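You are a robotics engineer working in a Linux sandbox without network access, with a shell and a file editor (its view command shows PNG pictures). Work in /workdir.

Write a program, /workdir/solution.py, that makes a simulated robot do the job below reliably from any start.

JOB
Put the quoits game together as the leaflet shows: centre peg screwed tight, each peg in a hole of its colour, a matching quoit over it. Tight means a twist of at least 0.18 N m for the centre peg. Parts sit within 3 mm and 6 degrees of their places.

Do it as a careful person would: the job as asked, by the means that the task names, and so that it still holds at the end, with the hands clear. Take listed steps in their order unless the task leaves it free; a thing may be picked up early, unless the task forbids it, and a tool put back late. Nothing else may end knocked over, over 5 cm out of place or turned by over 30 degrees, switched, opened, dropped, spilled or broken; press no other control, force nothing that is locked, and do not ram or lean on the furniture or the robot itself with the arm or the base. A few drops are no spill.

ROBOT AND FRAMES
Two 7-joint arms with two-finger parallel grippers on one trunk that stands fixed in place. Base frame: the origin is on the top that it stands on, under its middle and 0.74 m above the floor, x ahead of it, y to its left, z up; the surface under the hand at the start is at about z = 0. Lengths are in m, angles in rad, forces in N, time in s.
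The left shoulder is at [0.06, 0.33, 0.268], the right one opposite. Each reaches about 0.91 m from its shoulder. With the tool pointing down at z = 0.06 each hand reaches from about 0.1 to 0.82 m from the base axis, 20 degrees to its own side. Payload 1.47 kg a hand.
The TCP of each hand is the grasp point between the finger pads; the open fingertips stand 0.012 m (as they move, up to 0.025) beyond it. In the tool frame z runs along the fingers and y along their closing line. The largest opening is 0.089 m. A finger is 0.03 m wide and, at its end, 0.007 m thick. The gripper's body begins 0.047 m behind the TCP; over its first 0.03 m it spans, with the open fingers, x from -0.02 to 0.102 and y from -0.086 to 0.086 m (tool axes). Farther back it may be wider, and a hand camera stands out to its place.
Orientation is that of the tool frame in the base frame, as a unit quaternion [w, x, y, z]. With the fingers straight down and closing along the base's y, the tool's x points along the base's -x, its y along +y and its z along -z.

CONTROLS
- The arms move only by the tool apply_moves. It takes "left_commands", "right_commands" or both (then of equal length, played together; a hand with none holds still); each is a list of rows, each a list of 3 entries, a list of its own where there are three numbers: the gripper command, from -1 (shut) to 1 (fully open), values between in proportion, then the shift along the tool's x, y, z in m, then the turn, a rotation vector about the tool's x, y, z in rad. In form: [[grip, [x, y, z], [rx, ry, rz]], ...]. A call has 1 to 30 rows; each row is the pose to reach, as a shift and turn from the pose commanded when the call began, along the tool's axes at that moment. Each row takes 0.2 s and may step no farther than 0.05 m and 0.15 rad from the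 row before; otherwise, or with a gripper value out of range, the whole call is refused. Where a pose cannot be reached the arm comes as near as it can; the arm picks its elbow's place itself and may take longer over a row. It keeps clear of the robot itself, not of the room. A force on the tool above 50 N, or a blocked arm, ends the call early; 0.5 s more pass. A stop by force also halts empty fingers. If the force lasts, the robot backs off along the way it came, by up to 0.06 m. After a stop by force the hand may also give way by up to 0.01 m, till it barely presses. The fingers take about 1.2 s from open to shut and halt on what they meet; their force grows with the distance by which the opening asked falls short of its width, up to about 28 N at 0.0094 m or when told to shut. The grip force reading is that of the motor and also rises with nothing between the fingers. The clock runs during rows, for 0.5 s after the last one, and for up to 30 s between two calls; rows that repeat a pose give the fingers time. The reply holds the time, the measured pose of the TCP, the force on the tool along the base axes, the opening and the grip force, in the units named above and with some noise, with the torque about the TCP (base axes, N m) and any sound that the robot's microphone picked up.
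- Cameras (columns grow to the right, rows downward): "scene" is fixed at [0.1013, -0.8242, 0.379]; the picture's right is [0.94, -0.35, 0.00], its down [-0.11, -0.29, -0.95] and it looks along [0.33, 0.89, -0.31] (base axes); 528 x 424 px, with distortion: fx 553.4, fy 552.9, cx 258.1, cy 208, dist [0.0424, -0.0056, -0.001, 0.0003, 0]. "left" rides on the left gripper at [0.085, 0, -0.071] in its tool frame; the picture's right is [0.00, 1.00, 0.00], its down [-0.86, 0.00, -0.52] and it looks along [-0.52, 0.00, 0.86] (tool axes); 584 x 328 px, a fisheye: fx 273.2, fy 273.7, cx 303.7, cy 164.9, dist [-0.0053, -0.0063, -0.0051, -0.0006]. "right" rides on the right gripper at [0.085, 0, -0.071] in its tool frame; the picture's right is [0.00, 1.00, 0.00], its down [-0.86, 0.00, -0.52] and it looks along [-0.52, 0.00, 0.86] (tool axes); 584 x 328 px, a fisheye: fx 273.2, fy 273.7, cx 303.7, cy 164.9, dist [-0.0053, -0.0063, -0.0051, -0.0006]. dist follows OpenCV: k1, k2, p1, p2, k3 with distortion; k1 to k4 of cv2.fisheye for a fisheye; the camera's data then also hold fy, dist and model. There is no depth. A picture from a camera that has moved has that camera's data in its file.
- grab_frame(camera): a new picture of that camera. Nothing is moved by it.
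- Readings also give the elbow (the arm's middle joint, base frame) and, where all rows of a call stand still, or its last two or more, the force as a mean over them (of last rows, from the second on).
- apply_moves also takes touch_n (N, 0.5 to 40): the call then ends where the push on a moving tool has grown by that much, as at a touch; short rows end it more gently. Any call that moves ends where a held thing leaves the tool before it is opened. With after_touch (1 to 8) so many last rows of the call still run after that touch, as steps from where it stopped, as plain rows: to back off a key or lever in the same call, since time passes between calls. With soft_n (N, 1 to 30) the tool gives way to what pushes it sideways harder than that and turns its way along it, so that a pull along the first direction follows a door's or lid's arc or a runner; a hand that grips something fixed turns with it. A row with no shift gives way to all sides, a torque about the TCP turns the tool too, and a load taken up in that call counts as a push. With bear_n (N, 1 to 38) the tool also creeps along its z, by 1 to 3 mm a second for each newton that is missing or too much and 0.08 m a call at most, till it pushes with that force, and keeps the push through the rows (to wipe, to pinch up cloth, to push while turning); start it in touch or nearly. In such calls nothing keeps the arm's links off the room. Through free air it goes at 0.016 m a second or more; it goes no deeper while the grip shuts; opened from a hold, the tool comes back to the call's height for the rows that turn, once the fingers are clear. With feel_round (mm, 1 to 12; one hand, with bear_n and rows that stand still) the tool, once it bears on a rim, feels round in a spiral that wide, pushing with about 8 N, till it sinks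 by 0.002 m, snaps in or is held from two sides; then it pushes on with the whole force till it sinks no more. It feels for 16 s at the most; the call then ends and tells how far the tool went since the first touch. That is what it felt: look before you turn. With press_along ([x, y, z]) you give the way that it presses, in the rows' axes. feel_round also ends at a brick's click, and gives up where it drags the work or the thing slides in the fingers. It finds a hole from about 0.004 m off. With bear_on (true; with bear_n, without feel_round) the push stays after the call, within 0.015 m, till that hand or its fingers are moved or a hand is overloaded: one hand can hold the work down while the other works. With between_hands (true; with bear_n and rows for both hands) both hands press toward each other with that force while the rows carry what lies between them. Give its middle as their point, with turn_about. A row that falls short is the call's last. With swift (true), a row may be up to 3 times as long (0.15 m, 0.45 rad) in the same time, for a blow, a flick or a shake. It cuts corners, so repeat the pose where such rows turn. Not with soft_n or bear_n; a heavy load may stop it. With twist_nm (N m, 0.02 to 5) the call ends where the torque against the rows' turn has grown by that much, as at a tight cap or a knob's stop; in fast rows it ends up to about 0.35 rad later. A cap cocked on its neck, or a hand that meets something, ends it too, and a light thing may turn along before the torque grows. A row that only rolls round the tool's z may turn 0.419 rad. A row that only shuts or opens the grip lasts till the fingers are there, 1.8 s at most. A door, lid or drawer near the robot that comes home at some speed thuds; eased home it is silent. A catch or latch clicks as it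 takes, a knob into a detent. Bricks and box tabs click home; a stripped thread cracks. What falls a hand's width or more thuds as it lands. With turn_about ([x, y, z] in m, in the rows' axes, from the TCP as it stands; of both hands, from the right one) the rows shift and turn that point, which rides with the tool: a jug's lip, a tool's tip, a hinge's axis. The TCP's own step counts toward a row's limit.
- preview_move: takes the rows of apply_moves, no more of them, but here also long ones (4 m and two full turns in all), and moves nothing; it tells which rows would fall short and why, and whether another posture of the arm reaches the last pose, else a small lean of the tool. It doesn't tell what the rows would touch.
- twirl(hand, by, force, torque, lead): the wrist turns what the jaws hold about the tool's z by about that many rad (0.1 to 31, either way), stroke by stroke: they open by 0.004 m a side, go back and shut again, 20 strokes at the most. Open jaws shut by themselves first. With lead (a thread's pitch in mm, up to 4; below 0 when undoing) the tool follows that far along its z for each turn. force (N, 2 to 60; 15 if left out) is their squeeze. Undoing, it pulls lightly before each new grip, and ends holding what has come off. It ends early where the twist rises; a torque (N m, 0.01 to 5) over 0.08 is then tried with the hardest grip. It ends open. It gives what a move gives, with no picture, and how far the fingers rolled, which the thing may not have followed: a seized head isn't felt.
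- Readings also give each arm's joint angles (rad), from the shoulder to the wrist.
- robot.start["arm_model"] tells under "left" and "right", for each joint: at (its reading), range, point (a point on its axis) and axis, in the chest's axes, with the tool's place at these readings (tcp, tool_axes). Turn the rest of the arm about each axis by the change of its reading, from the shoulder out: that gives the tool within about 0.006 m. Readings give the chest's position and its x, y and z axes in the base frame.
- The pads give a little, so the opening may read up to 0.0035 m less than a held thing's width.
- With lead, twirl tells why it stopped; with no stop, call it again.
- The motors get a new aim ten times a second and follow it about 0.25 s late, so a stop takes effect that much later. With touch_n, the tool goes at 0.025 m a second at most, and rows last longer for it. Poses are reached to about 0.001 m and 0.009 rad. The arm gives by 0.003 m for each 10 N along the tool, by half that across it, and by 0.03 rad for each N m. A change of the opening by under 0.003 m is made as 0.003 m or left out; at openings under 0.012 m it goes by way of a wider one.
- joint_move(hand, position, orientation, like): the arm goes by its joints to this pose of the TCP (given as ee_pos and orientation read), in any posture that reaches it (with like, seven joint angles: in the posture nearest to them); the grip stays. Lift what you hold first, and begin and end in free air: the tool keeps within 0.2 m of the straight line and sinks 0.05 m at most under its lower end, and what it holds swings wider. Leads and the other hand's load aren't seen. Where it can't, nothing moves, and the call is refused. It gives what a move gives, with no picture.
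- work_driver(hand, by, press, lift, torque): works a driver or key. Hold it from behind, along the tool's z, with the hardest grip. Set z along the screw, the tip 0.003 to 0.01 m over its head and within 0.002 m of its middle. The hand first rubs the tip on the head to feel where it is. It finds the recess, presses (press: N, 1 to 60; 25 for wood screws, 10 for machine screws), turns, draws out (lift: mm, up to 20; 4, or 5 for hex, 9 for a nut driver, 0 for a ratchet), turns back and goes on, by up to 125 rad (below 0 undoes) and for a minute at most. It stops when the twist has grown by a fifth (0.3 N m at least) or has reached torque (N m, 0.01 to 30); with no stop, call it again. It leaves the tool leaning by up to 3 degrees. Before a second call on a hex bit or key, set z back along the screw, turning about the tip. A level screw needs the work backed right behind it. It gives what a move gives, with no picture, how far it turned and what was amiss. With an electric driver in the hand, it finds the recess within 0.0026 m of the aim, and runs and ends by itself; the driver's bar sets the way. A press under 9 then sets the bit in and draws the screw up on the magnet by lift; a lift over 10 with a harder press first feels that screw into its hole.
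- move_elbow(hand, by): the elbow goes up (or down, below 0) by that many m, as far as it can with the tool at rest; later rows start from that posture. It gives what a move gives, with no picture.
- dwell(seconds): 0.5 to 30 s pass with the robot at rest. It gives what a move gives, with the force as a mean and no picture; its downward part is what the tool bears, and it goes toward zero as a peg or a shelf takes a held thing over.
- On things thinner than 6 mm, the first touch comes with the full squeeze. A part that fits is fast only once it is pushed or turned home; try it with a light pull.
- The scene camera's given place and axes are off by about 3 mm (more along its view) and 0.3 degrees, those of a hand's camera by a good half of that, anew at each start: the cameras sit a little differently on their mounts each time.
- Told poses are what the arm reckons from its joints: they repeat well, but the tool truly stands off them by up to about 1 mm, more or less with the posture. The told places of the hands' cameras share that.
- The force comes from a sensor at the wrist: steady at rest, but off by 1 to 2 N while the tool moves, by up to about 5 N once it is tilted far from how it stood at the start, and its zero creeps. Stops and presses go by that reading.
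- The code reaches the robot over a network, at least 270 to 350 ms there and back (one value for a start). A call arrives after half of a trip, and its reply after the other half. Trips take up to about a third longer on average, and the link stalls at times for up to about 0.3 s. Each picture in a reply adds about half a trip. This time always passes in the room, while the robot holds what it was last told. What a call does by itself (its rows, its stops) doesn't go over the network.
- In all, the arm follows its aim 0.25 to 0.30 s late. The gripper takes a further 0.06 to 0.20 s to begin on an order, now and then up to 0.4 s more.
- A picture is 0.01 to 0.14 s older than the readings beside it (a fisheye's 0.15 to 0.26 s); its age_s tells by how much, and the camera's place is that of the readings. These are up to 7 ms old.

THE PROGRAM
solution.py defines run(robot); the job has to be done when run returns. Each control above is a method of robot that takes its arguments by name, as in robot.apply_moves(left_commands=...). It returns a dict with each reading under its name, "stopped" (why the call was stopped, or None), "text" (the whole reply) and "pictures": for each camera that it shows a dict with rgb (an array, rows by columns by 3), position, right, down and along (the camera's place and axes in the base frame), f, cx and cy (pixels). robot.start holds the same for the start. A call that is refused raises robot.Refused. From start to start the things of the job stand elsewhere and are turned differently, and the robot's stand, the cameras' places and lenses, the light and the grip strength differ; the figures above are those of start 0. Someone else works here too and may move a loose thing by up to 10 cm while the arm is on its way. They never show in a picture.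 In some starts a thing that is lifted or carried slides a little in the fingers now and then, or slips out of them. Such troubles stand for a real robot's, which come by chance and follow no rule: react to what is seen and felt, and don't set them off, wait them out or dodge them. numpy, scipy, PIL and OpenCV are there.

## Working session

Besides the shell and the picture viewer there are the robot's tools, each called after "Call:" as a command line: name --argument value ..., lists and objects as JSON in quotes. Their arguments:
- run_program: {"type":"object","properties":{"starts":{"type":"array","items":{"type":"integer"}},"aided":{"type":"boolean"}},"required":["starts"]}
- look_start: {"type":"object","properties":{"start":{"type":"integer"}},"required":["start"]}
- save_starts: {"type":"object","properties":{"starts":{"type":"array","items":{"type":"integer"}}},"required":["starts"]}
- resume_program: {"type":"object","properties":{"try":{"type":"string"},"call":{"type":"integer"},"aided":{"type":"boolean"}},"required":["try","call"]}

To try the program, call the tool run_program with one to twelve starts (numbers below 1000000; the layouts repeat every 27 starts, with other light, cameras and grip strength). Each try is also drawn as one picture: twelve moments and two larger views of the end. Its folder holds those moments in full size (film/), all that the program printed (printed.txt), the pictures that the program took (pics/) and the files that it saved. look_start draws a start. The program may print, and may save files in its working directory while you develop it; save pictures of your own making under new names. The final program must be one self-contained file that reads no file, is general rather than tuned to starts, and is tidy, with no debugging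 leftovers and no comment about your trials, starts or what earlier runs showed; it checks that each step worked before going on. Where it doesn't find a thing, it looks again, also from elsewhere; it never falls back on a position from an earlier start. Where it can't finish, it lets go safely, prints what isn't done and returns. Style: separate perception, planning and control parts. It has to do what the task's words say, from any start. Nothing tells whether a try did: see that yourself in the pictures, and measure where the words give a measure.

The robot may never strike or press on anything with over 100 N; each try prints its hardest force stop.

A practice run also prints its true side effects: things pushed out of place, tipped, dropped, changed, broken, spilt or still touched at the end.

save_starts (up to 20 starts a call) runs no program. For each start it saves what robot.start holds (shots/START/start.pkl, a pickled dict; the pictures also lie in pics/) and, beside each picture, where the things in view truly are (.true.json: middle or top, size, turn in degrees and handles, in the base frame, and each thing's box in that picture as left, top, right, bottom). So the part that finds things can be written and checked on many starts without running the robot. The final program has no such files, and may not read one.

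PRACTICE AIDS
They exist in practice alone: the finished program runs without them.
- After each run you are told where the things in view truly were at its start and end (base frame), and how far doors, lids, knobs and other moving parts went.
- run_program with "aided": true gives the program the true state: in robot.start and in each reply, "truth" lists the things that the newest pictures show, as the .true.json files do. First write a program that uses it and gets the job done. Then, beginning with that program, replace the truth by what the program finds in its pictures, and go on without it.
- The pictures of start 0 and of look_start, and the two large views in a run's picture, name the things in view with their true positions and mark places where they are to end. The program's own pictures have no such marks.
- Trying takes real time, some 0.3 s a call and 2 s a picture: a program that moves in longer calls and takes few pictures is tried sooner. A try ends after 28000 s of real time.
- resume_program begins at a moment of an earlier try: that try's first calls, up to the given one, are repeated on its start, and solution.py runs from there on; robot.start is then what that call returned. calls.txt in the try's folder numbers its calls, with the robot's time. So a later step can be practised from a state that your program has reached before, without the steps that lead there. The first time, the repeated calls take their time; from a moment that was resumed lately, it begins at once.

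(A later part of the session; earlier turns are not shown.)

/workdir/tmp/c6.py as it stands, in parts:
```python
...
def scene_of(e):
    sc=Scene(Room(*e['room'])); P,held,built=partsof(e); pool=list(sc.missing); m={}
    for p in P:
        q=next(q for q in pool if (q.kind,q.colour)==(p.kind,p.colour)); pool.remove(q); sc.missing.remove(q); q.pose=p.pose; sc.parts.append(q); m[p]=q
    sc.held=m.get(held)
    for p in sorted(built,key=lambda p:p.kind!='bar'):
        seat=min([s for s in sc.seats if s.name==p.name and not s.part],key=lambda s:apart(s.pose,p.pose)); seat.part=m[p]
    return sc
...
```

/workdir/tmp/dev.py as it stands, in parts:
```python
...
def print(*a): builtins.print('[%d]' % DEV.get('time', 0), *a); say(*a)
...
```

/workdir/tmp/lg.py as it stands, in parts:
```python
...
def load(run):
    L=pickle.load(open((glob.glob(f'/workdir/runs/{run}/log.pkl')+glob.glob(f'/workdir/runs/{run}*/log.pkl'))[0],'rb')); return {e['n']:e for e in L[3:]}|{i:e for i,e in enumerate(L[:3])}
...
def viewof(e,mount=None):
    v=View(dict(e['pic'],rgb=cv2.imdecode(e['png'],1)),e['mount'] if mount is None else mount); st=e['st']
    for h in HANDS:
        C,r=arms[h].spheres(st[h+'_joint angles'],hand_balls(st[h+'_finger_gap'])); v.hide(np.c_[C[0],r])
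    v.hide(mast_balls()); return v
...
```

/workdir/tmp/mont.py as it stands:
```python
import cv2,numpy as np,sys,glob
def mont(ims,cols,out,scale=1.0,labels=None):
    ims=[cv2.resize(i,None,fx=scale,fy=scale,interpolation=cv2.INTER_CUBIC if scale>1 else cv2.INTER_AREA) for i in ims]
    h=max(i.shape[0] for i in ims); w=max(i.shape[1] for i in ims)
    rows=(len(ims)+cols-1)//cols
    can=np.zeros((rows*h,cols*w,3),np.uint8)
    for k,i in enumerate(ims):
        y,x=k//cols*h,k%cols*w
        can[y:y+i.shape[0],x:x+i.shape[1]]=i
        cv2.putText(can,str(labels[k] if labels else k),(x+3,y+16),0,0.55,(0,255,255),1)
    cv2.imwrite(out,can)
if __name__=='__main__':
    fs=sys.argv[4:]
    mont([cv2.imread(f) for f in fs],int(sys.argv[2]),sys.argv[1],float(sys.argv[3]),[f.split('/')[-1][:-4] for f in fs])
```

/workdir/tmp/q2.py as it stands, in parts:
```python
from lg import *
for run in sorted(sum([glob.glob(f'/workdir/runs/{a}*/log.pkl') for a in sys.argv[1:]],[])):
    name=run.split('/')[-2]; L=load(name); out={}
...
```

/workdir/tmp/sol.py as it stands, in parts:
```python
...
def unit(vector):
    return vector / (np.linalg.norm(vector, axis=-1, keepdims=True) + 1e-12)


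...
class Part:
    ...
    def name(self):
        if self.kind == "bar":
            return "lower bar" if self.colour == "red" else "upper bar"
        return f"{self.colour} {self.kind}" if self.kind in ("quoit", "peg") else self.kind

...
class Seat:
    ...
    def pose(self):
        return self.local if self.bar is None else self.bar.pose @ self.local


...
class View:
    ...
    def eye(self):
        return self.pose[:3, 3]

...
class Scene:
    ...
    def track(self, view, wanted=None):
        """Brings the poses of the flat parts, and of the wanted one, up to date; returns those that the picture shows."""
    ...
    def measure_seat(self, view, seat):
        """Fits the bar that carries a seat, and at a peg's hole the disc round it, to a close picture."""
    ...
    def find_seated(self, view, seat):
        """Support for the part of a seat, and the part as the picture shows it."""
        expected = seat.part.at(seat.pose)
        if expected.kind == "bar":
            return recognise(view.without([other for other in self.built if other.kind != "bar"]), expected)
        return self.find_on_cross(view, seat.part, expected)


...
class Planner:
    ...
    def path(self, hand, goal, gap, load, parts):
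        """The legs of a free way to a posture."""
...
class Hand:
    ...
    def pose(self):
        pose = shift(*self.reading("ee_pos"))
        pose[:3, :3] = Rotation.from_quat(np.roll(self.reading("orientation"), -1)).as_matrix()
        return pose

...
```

View /workdir/tmp/a.jpg

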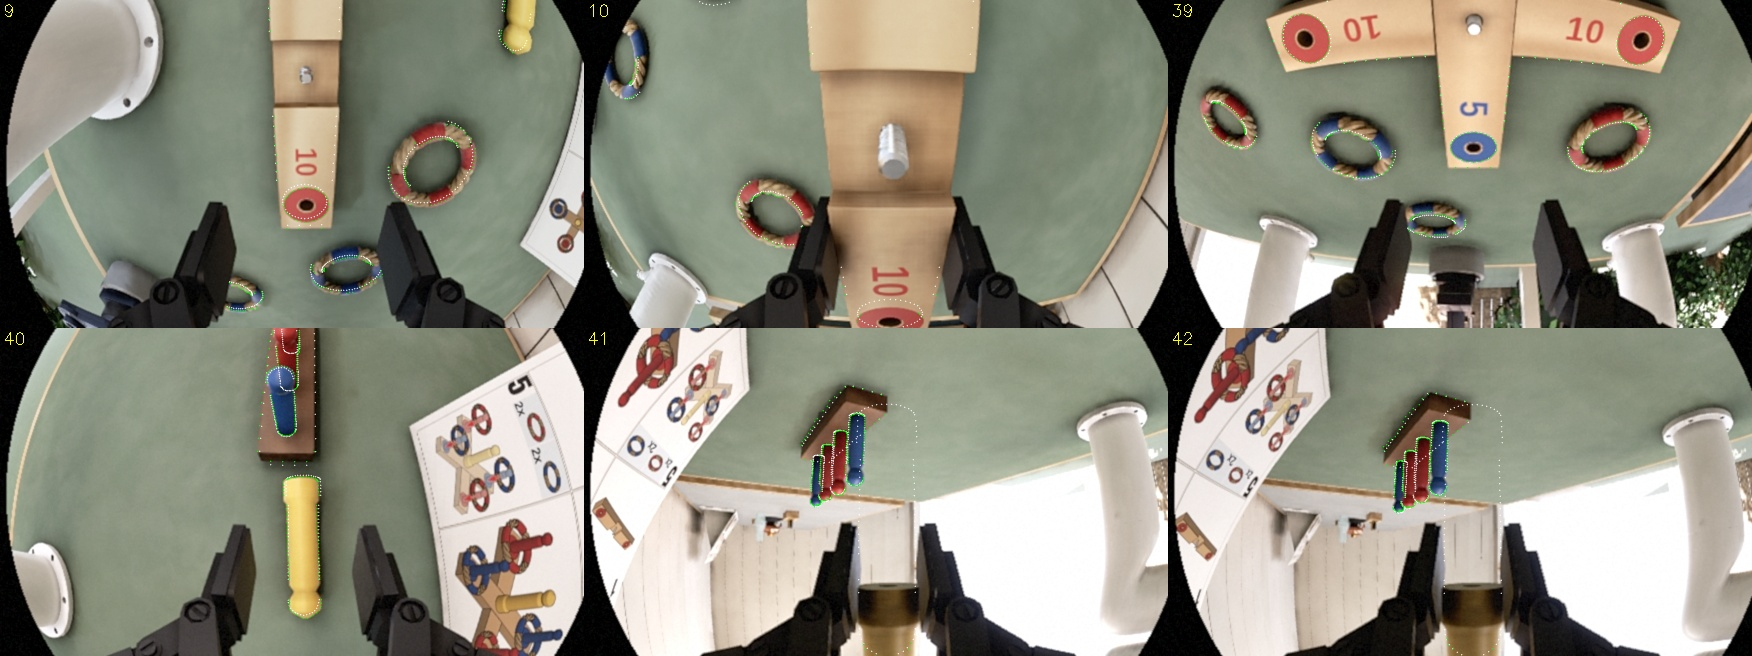

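```bash
cd /workdir; cat src/30_view.py | sed -n 60,151p; sed -n 1,100p src/40_search.py
```

```text
    @property
    def eye(self):
        return self.pose[:3, 3]

    def project(self, points, pose=None):
        pose = self.pose if pose is None else pose
        x, y, z = np.moveaxis((points - pose[:3, 3]) @ pose[:3, :3], -1, 0)
        if self.fisheye:
            k1, k2, k3, k4 = self.dist
            radius = np.hypot(x, y) + 1e-9
            angle = np.minimum(np.arctan2(radius, z), 1.4)
            a2 = angle * angle
            scale = angle * (1 + a2 * (k1 + a2 * (k2 + a2 * (k3 + a2 * k4)))) / radius
            u, v = x * scale, y * scale
        else:
            k1, k2, p1, p2, k3 = self.dist
            z = np.maximum(z, 1e-6)
            x, y = np.clip(x / z, -1.2, 1.2), np.clip(y / z, -1.2, 1.2)
            r2 = x * x + y * y
            scale = 1 + r2 * (k1 + r2 * (k2 + r2 * k3))
            u, v = x * scale + 2 * p1 * x * y + p2 * (r2 + 2 * x * x), y * scale + p1 * (r2 + 2 * y * y) + 2 * p2 * x * y
        return np.stack([u, v], axis=-1) * self.focal + self.centre

    def hide(self, spheres):
        """Marks the pixels that these spheres cover as unusable."""
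        centres, radii = spheres[:, :3], spheres[:, 3]
        offsets = self.offsets[1::3, 1::3]
        size = np.linalg.norm(offsets, axis=-1, keepdims=True)
        angle = size if self.fisheye else np.arctan(size)
        rays = np.concatenate([unit(offsets) * np.sin(angle), np.cos(angle)], axis=-1) @ self.pose[:3, :3].T
        distance = np.linalg.norm(centres - self.eye, axis=1)
        seen = distance > 1.6 * radii
        covered = (rays @ unit(centres[seen] - self.eye).T > np.sqrt(1 - (radii[seen] / distance[seen]) ** 2)).any(axis=-1)
        self.usable = self.usable * (1 - cv2.resize(covered.astype(np.float32), self.usable.shape[::-1]))

    def without(self, parts):
        """The same view with the pixels of these parts left out."""
        view = copy.copy(self)
        if parts:
            view.hide(np.vstack([part.placed_balls() for part in parts]) + [0, 0, 0, 0.003])
        return view

    def sees(self, points):
        return pixels_at(self.usable, self.project(points))[..., 0] > 0.5

    def sample(self, points):
        """Colour shares at points, and a weight that grows with the picture's detail there."""
        uv = self.project(points)
        distance = np.linalg.norm(points - self.eye, axis=-1)
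        detail = (self.eye[2] / distance ** 3) ** 1.5 * (1.0 if self.fisheye else 2.0)
        return pixels_at(self.shares, uv), detail * (pixels_at(self.usable, uv)[..., 0] > 0.5)


def blend(views, points):
    """Weighted mean of what several views show at points, and the summed weight."""
    total, weight = 0.0, 0.0
    for view in views:
        shares, detail = view.sample(points)
        total, weight = total + shares * detail[..., None], weight + detail
    return total / (weight[..., None] + 1e-9), weight


class ColourMap:
    """What several views show on a few level sheets over a square of the table."""
    HEIGHTS = np.array([0.0, 0.01, 0.02, 0.04, 0.065, 0.09, 0.12, 0.15])

    def __init__(self, views, centre, half_size, cell):
        self.views, self.cell = views, cell
        self.xs, self.ys = (np.arange(c - half_size, c + half_size, cell) for c in centre[:2])
        self.sheets = {}

    def sheet(self, index):
        if index not in self.sheets:
            points = lattice(self.xs, self.ys, [self.HEIGHTS[index]]).reshape(len(self.xs), len(self.ys), 3)
            shares, weight = blend(self.views, points)
            self.sheets[index] = np.dstack([shares, weight]).astype(np.float32)
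        return self.sheets[index]

    def sample(self, points):
        level = np.searchsorted((self.HEIGHTS[1:] + self.HEIGHTS[:-1]) / 2, points[..., 2])
        uv = (points[..., [1, 0]] - [self.ys[0], self.xs[0]]) / self.cell
        values = np.zeros(points.shape[:-1] + (len(COLOURS) + 1,), np.float32)
        for index in np.unique(level):
            values[level == index] = pixels_at(self.sheet(index), uv[level == index])
        return values[..., :-1], values[..., -1]

    def places(self, colour, height, least=0.35):
        """Where a sheet shows a colour."""
        sheet = self.sheet(int(np.argmin(np.abs(self.HEIGHTS - height))))
        i, j = np.nonzero(sheet[..., COLOURS.index(colour)] > least)
        return np.c_[self.xs[i], self.ys[j]]
# ---- Search for parts -------------------------------------------------------

@dataclass
class Patch:
    """Points on or round a part, and the colours that they have to show (or, below zero, must not)."""
    points: np.ndarray
    colours: dict
    floor: float = 0.0  # the score when the colours are wrong
    unseen: float = 0.0  # the score when the patch is hidden

    def score(self, source, poses):
        shares, weight = source.sample(self.points @ poses[:, :3, :3].transpose(0, 2, 1) + poses[:, None, :3, 3])
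        gains = np.array([self.colours.get(colour, 0.0) for colour in COLOURS], np.float32)
        seen = weight > 0.05
        mean = np.sum(shares @ gains * seen, axis=1) / np.maximum(seen.sum(axis=1), 1) + (gains.min() < 0)
        return np.where(seen.mean(axis=1) > 0.4, self.floor + (1 - self.floor) * np.clip(mean, 0, 1), self.unseen)


def patches_of(part):
    """What a part looks like where it lies or stands on its own."""
    own, other = {part.colour: 1.0}, {part.colour: -1.0}
    if part.kind == "bar":
        discs = [circle(0.0135, BAR[2], 8, side * HOLE_OFFSET) for side in (1, -1)]
        top = lattice([-0.085, -0.065, -0.04, 0.04, 0.065, 0.085], [-0.016, 0.016], [BAR[2]])
        ends = lattice([-0.15, 0.15], [-0.012, 0.012], [BAR[2]])
        own = {part.colour: 1.5}
        return [Patch(np.vstack(discs), own), Patch(discs[0], own, unseen=0.8), Patch(discs[1], own, unseen=0.8),
                Patch(top, {"wood": 1.0}), Patch(top * [1, 2.2, 1], {"wood": -1.0}, 0.3, 0.8), Patch(ends, {"wood": -1.0}, 0.5, 0.9)]
    if part.kind == "holder":
        top = lattice(np.linspace(-0.092, 0.092, 9), [-0.017, 0.017], [HOLDER[2]])
        ends = lattice([-0.112, 0.112], [-0.012, 0.012], [HOLDER[2]])
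        return [Patch(top, {"brown": 1.0, "red": 0.6, "blue": 0.6}), Patch(top, {"brown": 2.0}),
                Patch(top * [1, 2.2, 1], {"brown": -1.0}, 0.3, 0.8), Patch(ends, {"brown": -1.0}, 0.5, 0.8)]
    if part.kind == "quoit":
        ring = circle(QUOIT_RADIUS, 0.01)
        return [Patch(ring, {part.colour: 2.5}), Patch(ring, {part.colour: 1.0, "wood": 1.0}),
                Patch(circle(0.017, 0.01, 8), {"mat": -1.0 if on_the_cross(part) else 1.0}, 0.3, 0.6),
                Patch(circle(0.051, 0.01, 12), other, 0.3, 0.8)]
    radius, length = part.rod
    if part.lying:
        start = 0.022 if part.kind == "peg" else 0.006
        shaft = lattice([0], [-0.4 * radius, 0.4 * radius], np.linspace(start, length - 0.007, 8))
        foot = {"wood": 1.0} if part.kind == "peg" else own
        return [Patch(shaft, own), Patch(shaft[[0, 7, 8, 15]], own), Patch(lattice([0], [0], [0.005, 0.009]), foot, 0.4),
                Patch(shaft * [1, 4.6, 1], {"mat": 1.0}, 0.1, 0.6), Patch(lattice([0], [0], [-0.008, length + 0.01]), other, 0.3, 0.7)]
    heights = ColourMap.HEIGHTS - (part.pose[2, 3] if part.kind == "peg" else 0.0)
    on = [Patch(circle(0.5 * radius, z, 4), own) for z in heights[3:6]]
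    above = heights[6 if part.kind == "peg" else 7]
    return on + [Patch(circle(radius + 0.009, heights[4], 8), other, 0.3), Patch(circle(0.002, above, 3), other, 0.5, 0.8)]


def likeness(source, part, poses):
    """From 0 to 1: how well the part, at each of the poses, explains what a view or a colour map shows."""
    scores, alive = np.ones(len(poses)), np.arange(len(poses))
    for patch in patches_of(part):
        if len(alive):
            scores[alive] *= patch.score(source, poses[alive])
            alive = alive[scores[alive] > 0.03]
    return scores


def flat_poses(places, yaws, local=np.eye(4)):
    """`local` turned by each of the yaws and moved to each of the places."""
    poses = np.tile([turn(z=yaw) @ local for yaw in yaws], (len(places), 1, 1, 1))
    poses[..., :2, 3] += np.asarray(places)[:, None, :2]
    return poses.reshape(-1, 4, 4)


def search(colour_map, room, part, least):
    """The places on the table at which the map shows a part like this one, as (score, part)."""
    if part.kind == "bar":
        height, turns, local = BAR[2], 60, shift(-HOLE_OFFSET, 0.0135)
    elif part.kind == "holder":
        height, turns, local = HOLDER[2], 36, shift(y=0.017)
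    elif part.kind == "quoit":
        height, turns, local = part.pose[2, 3] + 0.007, 12, shift(QUOIT_RADIUS, 0, part.pose[2, 3])
    elif part.lying:
        height, turns, local = 0.01, 24, lying_pose(part)
    else:
        height, turns, local = 0.065, 1, shift(z=part.pose[2, 3])
    places = colour_map.places(part.colour, height)
    places = places[room.openness(places @ np.eye(2, 3)) > 0]
    if turns > 1 and len(places):
        places = places[np.unique(np.round(places / 0.006), axis=0, return_index=True)[1]]
    if not len(places):
        return []
    poses = flat_poses(places, np.arange(turns) * 2 * np.pi / turns, local)
    scores = likeness(colour_map, part, poses)
    middles = poses[:, :2, :3] @ carry(inverse(part.pose), part.middle) + poses[:, :2, 3]
    found = []
    while scores.max() > least / 2 and len(found) < 8:
        best = np.argmax(scores)
        found.append(sharpen(colour_map, part.at(poses[best]), turning=turns > 12))
        scores[np.linalg.norm(middles - middles[best], axis=1) < (0.025 if turns == 1 else 0.06)] = 0
    return [item for item in found if item[0] > least]


def sharpen(source, part, turning):
    """Moves a part to the middle of the nearby poses that fit best."""
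    for step in (0.003, 0.0015):
```

```bash
cd /workdir; n=$(grep -n "does not sit right" runs/018_start34/diag.txt | head -1 | cut -d: -f1); sed -n "$((n-16)),\$p" runs/018_start34/diag.txt | cut -c1-200 | head -110
```

```text
[ 685 p69 c340]   seat True [0.4,-1.4,0.0]y1.3 [461.7, 578.7]
[ 689 p69 c342]    touch True [-0.1, 0.1, -0.2] F [0.2, 0.1, -0.4]
[ 689 p70 c343]   in hand 0.25 moved [-0.2, -0.9, 0.0] [0.4,1.0,-1.0]t1/0.1
[ 689 p70 c343]   seat True [0.4,-1.1,0.0]y1.1 [461.3, 578.8]
[ 689 p70 c343]   let go at [461.5, 578.8, 20.0] F [0.2, 0.1, -0.4]
[ 693 p71 c346]   seat True [0.9,0.2,0.0]y0.4 [460.7, 579.3]
[ 693 p71 c346]   seated blue quoit 0.59 off [2.3, -2.5] lean 0.0 [2.1,-0.2,0.0]
[ 693 p71 c346] VERIFY 8
[ 693 p71 c346]  LOOK AT [0.46 0.58 0.02]
[ 698 p72 c349]   track h[-1.0,1.1,-0.0]y-0.2
[ 698 p72 c349]   seat True [-0.9,0.8,-0.0]y-0.7 [320.6, 648.8]
[ 698 p72 c349]   seated red peg 0.84 off [-0.1, -0.1] lean 0.7 [-1.1,1.8,-0.0]t0/0.7
[ 698 p72 c349]   seat True [1.4,1.4,0.0]y-0.0 [460.5, 580.3]
[ 698 p72 c349]   seated blue peg 0.00 off [0.0, 0.0] lean 0.0 [0.5,1.3,0.0]
[ 698 p72 c349]   seat True [1.4,1.3,0.0]y0.1 [460.6, 580.2]
[ 698 p72 c349]   seated blue quoit 0.65 off [2.6, -1.9] lean 0.0 [2.2,1.3,0.0]
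[ 698 p72 c349] Trouble: the blue quoit does not sit right
[ 698 p72 c349] TAKE blue quoit left cost 5.5 at [0.463 0.578 0.03 ] tilt 50 q [-0.3  0.1  0.   2.4 -1.3  0.8  2.2]
[ 704 p73 c353]   track lb[-1.0,1.0,0.0]y-0.1 h[-2.7,0.5,-0.0]y-0.0 bq[0.6,-0.4,0.0]
[ 715 p73 c357]   took True 0.0143 28.5
[ 715 p73 c357]  BRING [[0.458, 0.581]]
[ 718 p74 c360]   in hand 0.42 moved [0.1, -1.2, 0.0] [0.1,1.3,-0.8]t2/0.1
[ 718 p74 c360]   track lb[-1.1,1.1,0.0]y-0.2 h[-2.2,0.4,-0.0]y0.7
[ 718 p74 c360]   seat True [-2.3,3.3,0.0]y0.0 [456.9, 582.2]
[ 720 p74 c361]   q [-0.2  0.2  0.   2.2 -1.1  1.   2.2]
[ 724 p75 c363]   in hand 0.35 moved [0.0, -0.3, 0.0] [0.1,1.1,-1.0]t1/0.3
[ 724 p75 c363]   seat True [0.3,-0.5,-0.0]y0.0 [459.3, 578.8]
[ 732 p75 c367]    touch True [0.4, -0.5, -1.1] F [0.4, 0.2, 0.5]
[ 732 p76 c368]   in hand 0.26 moved [0.1, -1.1, 0.0] [1.1,0.1,-2.0]t5/0.2
[ 732 p76 c368]   seat True [-0.5,0.1,0.0]y-0.2 [458.1, 579.2]
[ 738 p76 c372]    touch True [-0.2, -0.2, 0.1] F [0.4, 0.1, 0.3]
[ 738 p77 c373]   in hand 0.31 moved [0.0, -0.3, 0.0] [0.9,0.7,-3.0]t5/0.2
[ 738 p77 c373]   seat True [-0.8,-0.0,0.0]y-0.3 [457.7, 579.1]
[ 738 p77 c373]   let go at [457.9, 578.7, 20.0] F [0.4, 0.1, 0.3]
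[ 743 p78 c376]   seat True [-1.2,-0.1,0.0]y0.2 [458.4, 578.9]
[ 743 p78 c376]   seated blue quoit 0.52 off [-0.8, -2.2] lean 0.0 [0.6,-1.3,0.0]
[ 743 p78 c376] VERIFY 8
[ 743 p78 c376]  LOOK AT [0.46 0.58 0.02]
[ 746 p79 c379]   track lb[-1.4,-2.0,0.0]y-2.6 h[-2.7,1.8,-0.0]y-0.3
[ 746 p79 c379]   seat True [-2.4,1.4,-0.0]y-0.6 [319.1, 649.4]
[ 746 p79 c379]   seated red peg 0.89 off [-0.1, -0.0] lean 0.8 [-2.6,2.5,-0.0]t0/0.8
[ 746 p79 c379]   seat True [-1.2,1.5,0.0]y0.8 [459.3, 580.8]
[ 746 p79 c379]   seated blue peg 0.00 off [0.0, 0.0] lean 0.0 [0.3,1.8,0.0]
[ 746 p79 c379]   seat True [-1.4,1.4,0.0]y1.0 [459.4, 580.9]
[ 746 p79 c379]   seated blue quoit 0.55 off [-2.4, -0.3] lean 0.0 [0.1,2.5,0.0]
[ 746 p79 c379] Trouble: the blue quoit does not sit right
[ 746 p79 c379] TAKE blue quoit left cost 5.8 at [0.457 0.581 0.03 ] tilt 50 q [-0.4 -0.1  0.   2.6 -1.4  0.7  2.2]
[ 753 p80 c383]   track lb[-0.2,0.8,0.0]y-0.4 h[-3.5,0.3,-0.0]y-0.6 bq[1.3,-0.7,0.0]
[ 764 p80 c387]   took True 0.0119 28.1
[ 764 p80 c387]  BRING [[0.461, 0.581]]
[ 766 p81 c390]   in hand 0.43 moved [0.2, 1.0, 0.0] [-0.2,1.7,-0.2]
[ 766 p81 c390]   track lb[-0.2,0.3,0.0]y-0.4 h[-3.6,-0.3,-0.0]y-0.6
[ 766 p81 c390]   seat True [-0.3,3.9,0.0]y0.4 [459.6, 583.0]
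[ 768 p81 c391]   q [-0.4 -0.1 -0.   2.6 -1.4  0.7  2.2]
[ 773 p82 c393]   in hand 0.39 moved [-0.2, -1.3, 0.0] [0.6,0.2,-0.4]
[ 773 p82 c393]   seat False [-0.3,3.9,0.0]y0.4 [459.5, 583.4]
[ 773 p82 c393]   track lb[-0.2,1.3,-0.0]y-0.4
[ 777 p82 c395]    touch True [0.4, 0.5, -0.1] F [0.2, 0.1, -0.4]
[ 777 p83 c396]   in hand 0.45 moved [0.0, 0.1, 0.0] [-0.0,0.4,-0.0]
[ 777 p83 c396]   seat True [-0.3,-0.9,0.0]y0.7 [460.0, 578.8]
[ 781 p83 c398]    touch True [-0.2, 0.0, 0.1] F [-0.3, -0.1, 0.1]
[ 781 p84 c399]   in hand 0.33 moved [0.0, 0.1, 0.0] [-0.2,-0.1,-0.0]
[ 781 p84 c399]   seat True [-0.1,-1.0,0.0]y0.9 [460.6, 578.8]
[ 781 p84 c399]   let go at [459.8, 578.9, 20.0] F [-0.3, -0.1, 0.1]
[ 786 p85 c402]   seat True [0.4,2.5,0.0]y0.5 [460.4, 581.7]
[ 786 p85 c402]   seated blue quoit 0.54 off [0.7, -4.0] lean 0.0 [1.1,-1.3,0.0]
[ 786 p85 c402] VERIFY 8
[ 786 p85 c402]  LOOK AT [0.46 0.58 0.02]
[ 790 p86 c405]   track lb[-1.3,2.5,-0.0]y-0.1 h[-2.9,-1.3,-0.0]y-0.1
[ 790 p86 c405]   seat True [0.2,3.0,0.0]y-0.1 [526.4, 719.9]
[ 790 p86 c405]   seated red peg 0.74 off [-0.1, 0.1] lean 1.4 [0.6,4.2,-0.0]t0/1.4
[ 790 p86 c405]   seat True [0.9,2.0,0.0]y-0.9 [458.5, 580.3]
[ 790 p86 c405]   seated blue peg 0.00 off [0.0, 0.0] lean 0.0 [-0.5,1.3,0.0]
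[ 790 p86 c405]   seat True [0.9,1.9,0.0]y-0.9 [458.5, 580.3]
[ 790 p86 c405]   seated blue quoit 0.66 off [0.6, -0.2] lean 0.0 [-1.0,1.1,0.0]
[ 790 p86 c405]  LOOK AT [0.39 0.79 0.02]
[ 796 p87 c408]   track lb[2.7,-0.3,0.0]y-0.3 ub[2.7,0.7,0.0]y0.1
[ 796 p87 c408]   seat True [0.3,-1.9,-0.0]y-0.3 [322.0, 645.5]
[ 796 p87 c408]   seated red peg 0.89 off [-0.1, 0.0] lean 1.3 [0.1,-2.3,-0.0]t0/1.3
[ 796 p87 c408]   seat True [1.6,1.5,0.0]y0.3 [389.9, 784.4]
[ 796 p87 c408]   seated blue peg 0.00 off [0.0, 0.0] lean 0.0 [1.9,0.4,0.0]
[ 796 p87 c408]   seat True [2.2,-0.4,0.0]y0.3 [461.8, 578.6]
[ 796 p87 c408]   seated blue peg 0.90 off [-0.1, -0.1] lean 3.4 [3.0,-3.4,-0.1]t0/3.4
[ 796 p87 c408]   seat True [1.5,1.5,0.0]y0.3 [389.9, 784.4]
[ 796 p87 c408]   seated blue quoit 0.63 off [1.9, 1.6] lean 0.0 [1.8,1.0,0.0]
[ 796 p87 c408] Trouble: the blue quoit does not sit right
[ 796 p87 c408] TAKE blue quoit left cost 5.0 at [0.392 0.786 0.03 ] tilt 50 q [-1.5  0.8  0.4  1.3  0.6  1.4 -2.1]
[ 806 p88 c414]   track lb[0.1,-4.2,-0.0]y-0.3 h[-4.1,-5.1,-0.0]y-0.4
[ 806 p88 c414] Trouble: the blue quoit is not where it was seen
[ 809 p89 c416]   stock 1 missing []
[ 809 p89 c416] TAKE blue quoit left cost 5.4 at [0.391 0.778 0.03 ] tilt 50 q [-1.   0.1  0.   2.3  1.6  0.6 -2.1]
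[ 815 p90 c420]   track bq[-0.0,-0.1,-0.0]
[ 815 p90 c420]   took False 0.0206 0.0
[ 815 p90 c420] TAKE blue quoit left cost 5.0 at [0.39  0.785 0.03 ] tilt 50 q [-1.2  0.4 -0.   2.   1.2  0.9 -2.1]
[ 820 p91 c424]   track lb[0.2,-4.3,0.0]y-0.3
[ 820 p91 c424] Trouble: the blue quoit is not where it was seen
[ 824 p92 c426]   stock 1 missing []
[ 824 p92 c426] SHIFT blue quoit
[ 824 p92 c426] Trouble: no hand can bring the blue quoit to its place
[ 824 p92 c426] SHIFT blue quoit
[ 824 p92 c426] Trouble: no hand can bring the blue quoit to its place
[ 824 p92 c426] SHIFT blue quoit
[ 824 p92 c426] Trouble: no hand can bring the blue quoit to its place
[ 824 p92 c426] SHIFT blue quoit
[ 824 p92 c426] Trouble: no hand can bring the blue quoit to its place
[ 824 p92 c426] SHIFT blue quoit
[ 824 p92 c426] Trouble: no hand can bring the blue quoit to its place
[ 824 p92 c426] CAPPED
[ 824 p92 c426] END
```

```bash
cd /workdir/tmp; sed -n 2p ../runs/018_start34/diag.txt; python3 lg.py 018_start34 72,74,79,86,87,88 3 640
```

```text
[   8 p8 c9] survey: missing [] mounts {'left': ([0.0, 0.0, 0.0], [0.0, 0.0, 0.0]), 'right': ([2.1, -0.7, 1.6], [-0.5, 0.8, -0.2])} 
```

View /workdir/tmp/a.jpg

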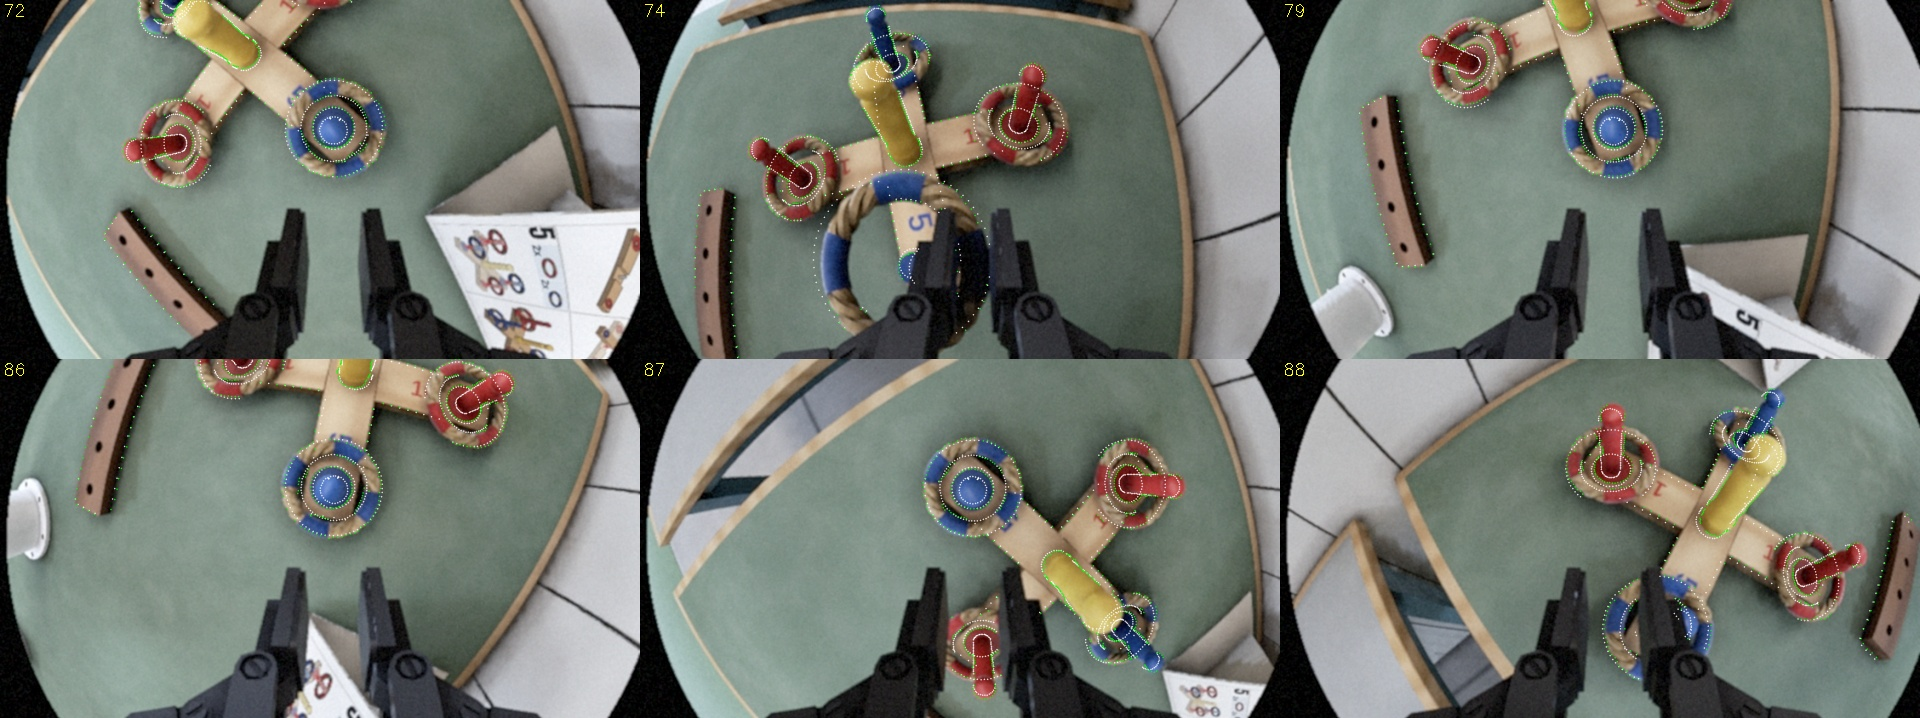

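```bash
cd /workdir/tmp; cat c6.py | head -30; cat > q3.py <<'E'
from c6 import *
import glob,os
rows=[]
for d in sorted(glob.glob('/workdir/runs/01[68]_start*')):
    run=os.path.basename(d)
    if not os.path.exists(d+'/log.pkl'): continue
    L=load(run)
    for n,e in L.items():
        if n<20 or any(p[3] for p in e['parts']) or sum(p[4] for p in e['parts'])<8: continue
        v=viewof(e); sc=scene_of(e)
        for seat in sc.seats[7:]:
            if not seat.part: continue
            slant=np.arccos(unit(v.eye-seat.pose[:3,3])[2])
            if slant>0.3: continue
            near=[t for t in e['truth'] if np.hypot(*(np.array(t['centre'][:2])-seat.pose[:2,3]))<.02]
            q=[t for t in near if t['name']==seat.name]; p=[t for t in near if t['name']==seat.name.replace('quoit','peg')]
            if not(q and p): continue
            true=np.subtract(q[0]['centre'],p[0]['centre'])[:2]
            sc.track(v); ok=sc.measure_seat(v,seat); s,f=sc.find_seated(v,seat)
            off=(f.pose-seat.pose)[:2,3]
            R=v.pose[:2,:2]
            rows.append((*true*1e3,*off*1e3,s,ok,slant,v.eye[2],*(R.T@(off-true)*1e3),*(R.T@(seat.pose[:2,3]-p[0]['centre'][:2])*1e3)))
            if np.hypot(*off)>.0022 or np.hypot(*true)>.0024: print(run,n,seat.name,'true %.1f meas %.1f'%(np.hypot(*true)*1e3,np.hypot(*off)*1e3),'s %.2f'%s,ok,'slant %.2f'%slant)
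A=np.array(rows); print(len(A),'true sd',A[:,:2].std(0).round(2),'err cam mean',A[:,8:10].mean(0).round(2),'sd',A[:,8:10].std(0).round(2))
print('slope',(A[:,:2]*A[:,2:4]).sum()/(A[:,2:4]**2).sum())
np.save('q3.npy',A)
E
time python3 q3.py
```

```text
from lg import *
def scene_of(e):
    sc=Scene(Room(*e['room'])); P,held,built=partsof(e); pool=list(sc.missing); m={}
    for p in P:
        q=next(q for q in pool if (q.kind,q.colour)==(p.kind,p.colour)); pool.remove(q); sc.missing.remove(q); q.pose=p.pose; sc.parts.append(q); m[p]=q
    sc.held=m.get(held)
    for p in sorted(built,key=lambda p:p.kind!='bar'):
        seat=min([s for s in sc.seats if s.name==p.name and not s.part],key=lambda s:apart(s.pose,p.pose)); seat.part=m[p]
    return sc
def terr(e,part):
    T = [t for t in e['truth'] if t['name'].endswith(part.name if part.kind != 'holder' else 'holder')]
    if not T: return '?'
    t = min(T, key=lambda t: np.linalg.norm(part.middle - t['centre']))
    mid = part.middle if part.is_rod else carry(part.pose, [0, 0, {'quoit': .007, 'holder': .011}.get(part.kind, .016 if part.colour == 'red' else .01)])
    s = str(mm(mid - t['centre'])).replace(' ', '')
    if part.kind in ('bar', 'holder'): s += 'y%.1f' % wrap(np.degrees(heading(part.pose)) - t['yaw'], 180)
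    if t['tilt'] or lean(part.pose) > .01: s += 't%d/%.1f' % (t['tilt'], np.degrees(lean(part.pose)))
    return s
def short(p): return ''.join(w[0] for w in p.name.split())
if __name__=='__main__':
  L=load('012')
  for n in (12,13,14,15,16,23,24,35,36,37,38,39,40,44,45,46,48,49,56,57,58,60,61,62,64,65,163,168,169):
    e=L[n]; v=viewof(e); sc=scene_of(e); t=time.time()
    seen=sc.track(v); print(n,'%.1fs'%(time.time()-t),' '.join(short(p)+terr(e,p) for p in seen))
    if sc.held and sc.held.kind=='bar':
        tool=toolof(e['st'],e['camera']); s,f=find_in_hand(v,sc.held,tool); ok=sc.measure_seat(v,sc.seats[1])
        print('     held %.2f'%s,terr(e,f),'seat',ok,terr(e,sc.lower),'offset',mm((f.pose-sc.seats[1].pose)[:3,3]))
    for seat in sc.seats[2:]:
        if seat.part and in_plain_view(v,seat.part):
            ok=sc.measure_seat(v,seat); s,f=sc.find_seated(v,seat); print('     seated',seat.name,ok,'%.2f'%s,mm((f.pose-seat.pose)[:2,3]),terr(e,f))
016_start27 60 red quoit true 1.0 meas 3.2 s 0.80 True slant 0.14
016_start32 81 red quoit true 2.8 meas 2.4 s 0.86 True slant 0.15
016_start32 84 red quoit true 2.8 meas 2.7 s 0.82 True slant 0.02
016_start35 82 red quoit true 1.4 meas 2.5 s 0.69 True slant 0.03
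016_start35 89 red quoit true 2.2 meas 2.4 s 0.68 True slant 0.14
016_start35 92 red quoit true 1.4 meas 2.7 s 0.66 True slant 0.02
016_start35 102 red quoit true 5.1 meas 6.6 s 0.65 True slant 0.02
016_start37 92 red quoit true 2.8 meas 2.3 s 0.73 True slant 0.02
016_start37 104 red quoit true 2.2 meas 4.4 s 0.58 True slant 0.02
016_start37 113 red quoit true 2.2 meas 2.9 s 0.80 True slant 0.28
016_start38 62 blue quoit true 2.2 meas 2.9 s 0.66 True slant 0.15
016_start41 72 blue quoit true 1.0 meas 2.3 s 0.70 True slant 0.02
018_start34 55 blue quoit true 1.4 meas 3.4 s 0.57 True slant 0.15
018_start34 65 red quoit true 2.8 meas 2.5 s 0.63 True slant 0.15
018_start34 71 blue quoit true 2.2 meas 3.5 s 0.61 True slant 0.14
018_start34 72 blue quoit true 2.2 meas 3.2 s 0.63 True slant 0.02
018_start34 78 blue quoit true 2.2 meas 3.8 s 0.49 True slant 0.14
018_start34 79 blue quoit true 2.2 meas 2.4 s 0.58 True slant 0.02
018_start34 85 blue quoit true 1.0 meas 3.6 s 0.56 True slant 0.15
018_start34 87 blue quoit true 2.2 meas 2.3 s 0.63 True slant 0.02
018_start36 60 blue quoit true 2.8 meas 2.3 s 0.77 True slant 0.15
018_start36 65 blue quoit true 0.0 meas 2.4 s 0.69 True slant 0.14
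018_start36 73 blue quoit true 2.8 meas 2.5 s 0.76 True slant 0.02
018_start39 54 blue quoit true 2.2 meas 3.0 s 0.76 True slant 0.16
018_start39 73 blue quoit true 2.2 meas 2.4 s 0.74 True slant 0.02
018_start46 57 red quoit true 1.0 meas 2.6 s 0.78 True slant 0.15
184 true sd [0.95 1.16] err cam mean [0.1  0.06] sd [0.87 0.76]
slope 0.6742831263671177
real	0m46.486s
user	0m45.829s
sys	0m0.650s
```

```bash
cd /workdir; grep -E "Trouble|TAKE|SHIFT|PUT BACK|site|survey|MOVED|BRING|^      " runs/018_start44/diag.txt | cut -c1-330 | head -50
```

```text
[   8 p8 c9] survey: missing [] mounts {'left': ([0.5, 0.4, 0.8], [-0.9, 1.5, 0.6]), 'right': ([-0.6, -0.5, -0.2], [0.5, -0.5, -0.0])} 
      lb[0.394 0.238] ub[0.34  0.434] cp[0.618 0.263]L rp[0.639 0.464] rp[0.607 0.425] bp[0.574 0.387] bp[0.672 0.502] rq[0.47  0.097] rq[0.255 0.069] bq[ 0.155 -0.019] bq[0.206 0.217] h[0.617 0.444]
[   8 p8 c9] site [0.5   0.625] 75.0
[   8 p8 c9] TAKE lower bar left cost 0.8 at [0.394 0.238 0.01 ] tilt 0 q [ 0.2 -0.2  0.   2.5 -0.   0.8 -2.2]
[  49 p9 c17]  BRING [[0.5, 0.625]]
[  68 p11 c26] TAKE upper bar left cost 2.4 at [0.34  0.435 0.01 ] tilt 22 q [-0.4 -0.3 -0.   2.7  0.3  1.1  0.7]
[  85 p12 c33]  BRING [[0.5, 0.626]]
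[ 110 p15 c46] SHIFT centre peg
[ 110 p15 c46] TAKE centre peg left cost 1.1 at [0.618 0.263 0.014] tilt 45 q [ 0.3  0.3  0.   2.1 -1.2  0.8  2.1]
[ 118 p16 c50] SHIFT centre peg
[ 118 p16 c50] TAKE centre peg left cost 2.1 at [0.62  0.264 0.014] tilt 35 q [-0.3  0.9  0.4  1.   0.1  1.7 -2.4]
[ 138 p17 c58]  BRING [[0.575, 0.25]]
[ 158 p20 c68] SHIFT centre peg
[ 158 p20 c68] SHIFT red quoit
[ 158 p20 c68] TAKE red quoit left cost 1.1 at [0.472 0.097 0.01 ] tilt 50 q [ 1.2  0.6 -0.4  1.7 -0.4  1.6  2.5]
[ 182 p21 c77]  BRING [[0.45, 0.15]]
[ 196 p23 c85] SHIFT centre peg
[ 196 p23 c85] SHIFT red quoit
[ 196 p23 c85] TAKE red quoit left cost 0.9 at [0.451 0.149 0.01 ] tilt 50 q [ 1.2  0.4 -0.4  1.9 -0.4  1.5  2.5]
[ 212 p24 c92]  BRING [[0.45, 0.2]]
[ 226 p26 c100] SHIFT centre peg
[ 226 p26 c100] SHIFT red quoit
[ 226 p26 c100] TAKE red quoit left cost 1.0 at [0.451 0.2   0.01 ] tilt 50 q [ 1.1  0.3 -0.4  2.1 -0.5  1.4  2.5]
[ 242 p27 c107]  BRING [[0.45, 0.25]]
[ 257 p29 c115] SHIFT centre peg
[ 257 p29 c115] SHIFT red quoit
[ 257 p29 c115] TAKE red quoit left cost 1.1 at [0.45 0.25 0.01] tilt 50 q [ 1.   0.2 -0.4  2.2 -0.6  1.4  2.5]
[ 273 p30 c122]  BRING [[0.45, 0.3]]
[ 287 p32 c130] SHIFT centre peg
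[ 287 p32 c130] SHIFT red quoit
[ 287 p32 c130] TAKE red quoit left cost 1.2 at [0.451 0.3   0.01 ] tilt 50 q [ 0.9  0.3 -0.4  2.2 -0.5  1.4  2.6]
[ 303 p33 c137]  BRING [[0.425, 0.35]]
[ 317 p35 c145] SHIFT centre peg
[ 317 p35 c145] SHIFT red quoit
[ 317 p35 c145] SHIFT blue quoit
[ 317 p35 c145] TAKE blue quoit right cost 1.1 at [0.205 0.216 0.01 ] tilt 50 q [ 1.   0.8  0.   1.2  0.6  1.7 -2.4]
[ 343 p36 c155]  BRING [[0.25, 0.225]]
[ 358 p38 c164] SHIFT centre peg
[ 358 p38 c164] SHIFT red quoit
[ 358 p38 c164] SHIFT blue quoit
[ 358 p38 c164] TAKE blue quoit right cost 1.0 at [0.249 0.226 0.01 ] tilt 50 q [ 0.9  0.8  0.   1.3  0.7  1.7 -2.4]
[ 375 p39 c172]  BRING [[0.4, 0.125]]
[ 400 p41 c182] SHIFT centre peg
[ 400 p41 c182] SHIFT red quoit
[ 400 p41 c182] SHIFT blue quoit
[ 400 p41 c182] TAKE blue quoit right cost 0.7 at [0.4   0.124 0.01 ] tilt 50 q [ 1.2  0.8  0.   1.2 -0.8  1.5  2.2]
[ 416 p42 c190]  BRING [[0.375, 0.175]]
[ 433 p44 c199] SHIFT centre peg
[ 433 p44 c199] SHIFT red quoit
[ 433 p44 c199] SHIFT blue quoit
```

```bash
cd /workdir; cut -c1-170 runs/018_start47/diag.txt | sed -n '2,75p'
```

```text
[   8 p8 c9] survey: missing [] mounts {'left': ([0.7, -0.3, 1.4], [0.8, -0.2, -0.5]), 'right': ([1.7, 1.0, 0.8], [-2.1, 1.8, 0.6])} 
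      lb[0.435 0.218] ub[0.561 0.565] cp[0.304 0.435]L rp[0.694 0.4  ] rp[0.71  0.395] bp[0.632 0.323] bp[0.726 0.439] rq[0.296 0.256] rq[0.114 0.102] bq[ 0.253 -0.049] b
[   8 p8 c9] site [0.5   0.325] 15.0
[   8 p8 c9] TAKE lower bar left cost 2.3 at [0.435 0.218 0.01 ] tilt 0 q [ 0.2 -0.1  0.   2.4  0.   0.8 -2. ]
[  31 p9 c13]   track cp[-0.8,-2.2,0.3]t92/91.3 rq[0.6,-1.1,0.0] lb[0.8,-0.8,0.0]y0.4
[  43 p9 c17]   took True 0.0448 26.3
[  43 p9 c17]  BRING [[0.5, 0.325]]
[  48 p10 c20]   in hand 0.91 d [-1.8, 0.3, -0.0] rot [0.1, -0.2, 0.1] origin moved [-1.8, 0.4, 0.1] [-1.2,-0.8,0.4]y-0.3
[  48 p10 c20]   track cp[-0.9,-0.4,0.3]t92/91.3
[  50 p10 c21]   q [-0.  -0.1  0.   2.4  0.   0.8  0.3]
[  56 p10 c23]    touch True [-0.5, 0.2, 8.4] F [0.2, -0.1, -1.8]
[  56 p10 c23]   let go at [499.5, 325.2, 0.0] F [0.2, -0.1, -1.8]
[  60 p11 c26]   track cp[-0.8,-0.1,0.3]t92/91.3 rq[-0.6,-0.0,0.0] lb[-2.8,-2.2,-12.0]y-0.6t7/0.0
[  60 p11 c26] TAKE upper bar left cost 1.9 at [0.561 0.565 0.01 ] tilt 0 q [-0.4  0.3  0.   1.9  0.   0.9  1.3]
[  64 p12 c29]   track ub[-0.1,-0.2,0.0]y-0.1
[  76 p12 c33]   took True 0.0448 26.3
[  76 p12 c33]  BRING [[0.497, 0.325]]
[  78 p13 c35]   in hand 0.90 d [1.0, 0.8, -0.0] rot [-0.1, -0.6, -0.3] origin moved [0.8, 0.6, 0.5] [0.2,-0.6,-0.6]y-0.5
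[  78 p13 c35]   track rq[0.2,-0.7,0.0]
[  78 p13 c35]   seat False [-2.8,-2.2,-12.0]y-0.6t7/0.0 [497.2, 324.8]
[  78 p13 c35]   track rq[0.1,-0.7,0.0]
[  85 p14 c38]   in hand 0.95 d [-0.5, -0.6, -0.0] rot [-0.0, 0.1, 0.4] origin moved [-0.5, -0.2, -0.1] [0.2,0.1,-0.4]y0.1t1/0.4
[  85 p14 c38]   track lb[-4.6,0.8,-12.0]y0.4t7/0.0 cp[-0.6,-0.4,0.3]t92/91.3 rq[-0.5,-0.5,0.0]
[  85 p14 c38]   seat True [-4.6,0.8,-12.0]y0.4t7/0.0 [495.4, 327.8]
[  87 p14 c39]   q [-0.1 -0.  -0.   2.4 -0.   0.8 -1.4]
[  96 p15 c42]   in hand 0.89 d [4.6, 0.1, -11.7] rot [0.1, 0.1, 0.0] origin moved [4.6, 0.0, -11.7] [-0.1,0.1,-0.3]y-0.4t1/0.4
[ 109 p16 c46]   in hand 0.91 d [4.5, -0.0, -11.6] rot [0.1, 0.8, -0.0] origin moved [5.0, -0.1, -12.1] [-0.1,0.3,-0.1]y0.1t1/0.7
[ 122 p17 c50]   in hand 0.94 d [4.2, -0.1, -12.2] rot [0.0, 0.8, 0.0] origin moved [4.7, -0.1, -12.8] [0.2,-0.3,0.4]y0.1t1/0.9
[ 135 p18 c54]   in hand 0.86 d [4.5, 0.3, -12.6] rot [0.1, 0.8, 0.0] origin moved [5.0, 0.2, -13.1] [-0.5,0.5,-0.2]y0.4t1/0.8
[ 148 p19 c58]   in hand 0.89 d [5.0, -0.3, -12.2] rot [-0.0, 0.5, 0.0] origin moved [5.3, -0.3, -12.6] [-0.4,-0.1,0.5]y0.4t1/0.6
[ 152 p19 c59] Trouble: the upper bar does not go into its place
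[ 154 p19 c60] PUT BACK
[ 165 p19 c63]    touch True [0.5, -0.4, 2.0] F [0.3, -0.4, 0.2]
[ 165 p19 c63]   let go at [500.5, 574.6, 0.0] F [0.3, -0.4, 0.2]
[ 169 p20 c66]   track lb[-3.7,-8.3,-12.0]y-0.4t7/0.0 cp[-0.4,-0.3,0.3]t92/91.3 ub[-0.0,-0.5,0.0]y-0.1
[ 169 p20 c66] TAKE upper bar left cost 2.3 at [0.5   0.574 0.01 ] tilt 0 q [-0.5  0.3  0.   1.9 -0.   0.9 -0.5]
[ 174 p21 c69]   track ub[0.4,-0.5,0.0]y-0.0
[ 186 p21 c73]   took True 0.0448 26.5
[ 186 p21 c73]  BRING [[0.496, 0.319]]
[ 190 p22 c76]   in hand 0.96 d [-1.3, 0.8, 0.0] rot [0.0, 0.3, -0.0] origin moved [-1.1, 0.8, 0.2] [-0.2,0.7,-0.7]y-0.4t1/0.3
[ 190 p22 c76]   track rq[-0.7,-0.5,0.0]
[ 190 p22 c76]   seat False [-3.7,-8.3,-12.0]y-0.4t7/0.0 [496.3, 318.7]
[ 190 p22 c76]   track rq[-0.8,-0.5,0.0]
[ 196 p23 c78]   in hand 0.89 d [0.6, -0.9, -0.0] rot [-0.1, 3.0, 0.1] origin moved [2.0, -1.0, 2.4] [0.1,0.4,0.4]y-0.3t3/3.1
[ 196 p23 c78]   track cp[-0.4,0.1,0.3]t92/91.3 rq[0.4,0.0,0.0]
[ 196 p23 c78]   seat False [-3.7,-8.3,-12.0]y-0.4t7/0.0 [496.3, 318.7]
[ 196 p23 c78]   track cp[-0.4,0.1,0.3]t92/91.3 rq[0.4,0.0,0.0]
[ 198 p24 c80]   in hand 0.89 d [-0.2, -0.2, 0.0] rot [-0.1, -0.0, -0.0] origin moved [-0.2, -0.1, -0.0] [-0.5,0.6,1.1]y-0.2
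[ 198 p24 c80]   track rq[-0.1,0.1,0.0]
[ 198 p24 c80]   seat False [-3.7,-8.3,-12.0]y-0.4t7/0.0 [496.3, 318.7]
[ 198 p24 c80]   track rq[-0.1,0.1,0.0]
[ 203 p25 c82]   in hand 0.90 d [2.7, 1.3, -0.2] rot [0.2, 3.5, 0.5] origin moved [4.5, 0.8, 2.5] [0.1,-3.9,2.4]y0.3t3/3.7
[ 203 p25 c82]   track rq[-0.7,-0.4,0.0]
[ 203 p25 c82]   seat False [-3.7,-8.3,-12.0]y-0.4t7/0.0 [496.3, 318.7]
[ 203 p25 c82]   track rq[-0.7,-0.4,0.0]
[ 203 p25 c82] Trouble: the upper bar cannot be brought to its place
[ 207 p25 c83] PUT BACK
[ 219 p25 c86]    touch True [0.4, 0.7, 2.4] F [0.2, 0.1, -1.4]
[ 219 p25 c86]   let go at [500.4, 575.7, -0.0] F [0.2, 0.1, -1.4]
[ 223 p26 c89]   track ub[-0.0,-0.1,0.0]y0.1
[ 223 p26 c89] TAKE upper bar left cost 3.3 at [0.496 0.576 0.01 ] tilt 0 q [-0.6  0.1  0.   2.2  0.   0.8 -0.6]
[ 227 p27 c92]   track lb[-2.7,-10.5,-12.0]y-1.9t7/0.0 ub[-0.2,-0.3,-0.0]y0.1
[ 238 p27 c96]   took True 0.0448 26.2
[ 238 p27 c96]  BRING [[0.497, 0.316]]
[ 242 p28 c99]   in hand 0.98 d [-0.3, 0.3, -0.0] rot [-0.2, -0.4, -0.3] origin moved [-0.5, 0.1, 0.3] [-0.9,0.3,-0.6]y-0.5
[ 242 p28 c99]   track cp[-0.9,-0.6,0.3]t92/91.3 rq[-0.5,-0.5,0.0]
[ 242 p28 c99]   seat False [-2.7,-10.5,-12.0]y-1.9t7/0.0 [497.3, 316.5]
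[ 242 p28 c99]   track cp[-0.9,-0.6,0.3]t92/91.3 rq[-0.5,-0.5,0.0]
[ 249 p29 c102]   in hand 0.90 d [0.0, -0.3, 0.0] rot [-0.2, -0.1, 0.1] origin moved [0.0, -0.0, 0.1] [0.0,-0.5,-0.1]y-0.4
[ 249 p29 c102]   track rq[-0.2,0.1,0.0]
[ 249 p29 c102]   seat False [-2.7,-10.5,-12.0]y-1.9t7/0.0 [497.3, 316.5]
[ 249 p29 c102]   track rq[-0.3,0.1,0.0]
[ 251 p30 c104]   in hand 0.90 d [-0.2, -0.1, -0.0] rot [-0.1, 0.0, 0.1] origin moved [-0.2, -0.1, -0.0] [0.7,-0.7,-0.7]y0.1
[ 251 p30 c104]   track rq[-0.4,-0.2,0.0]
```

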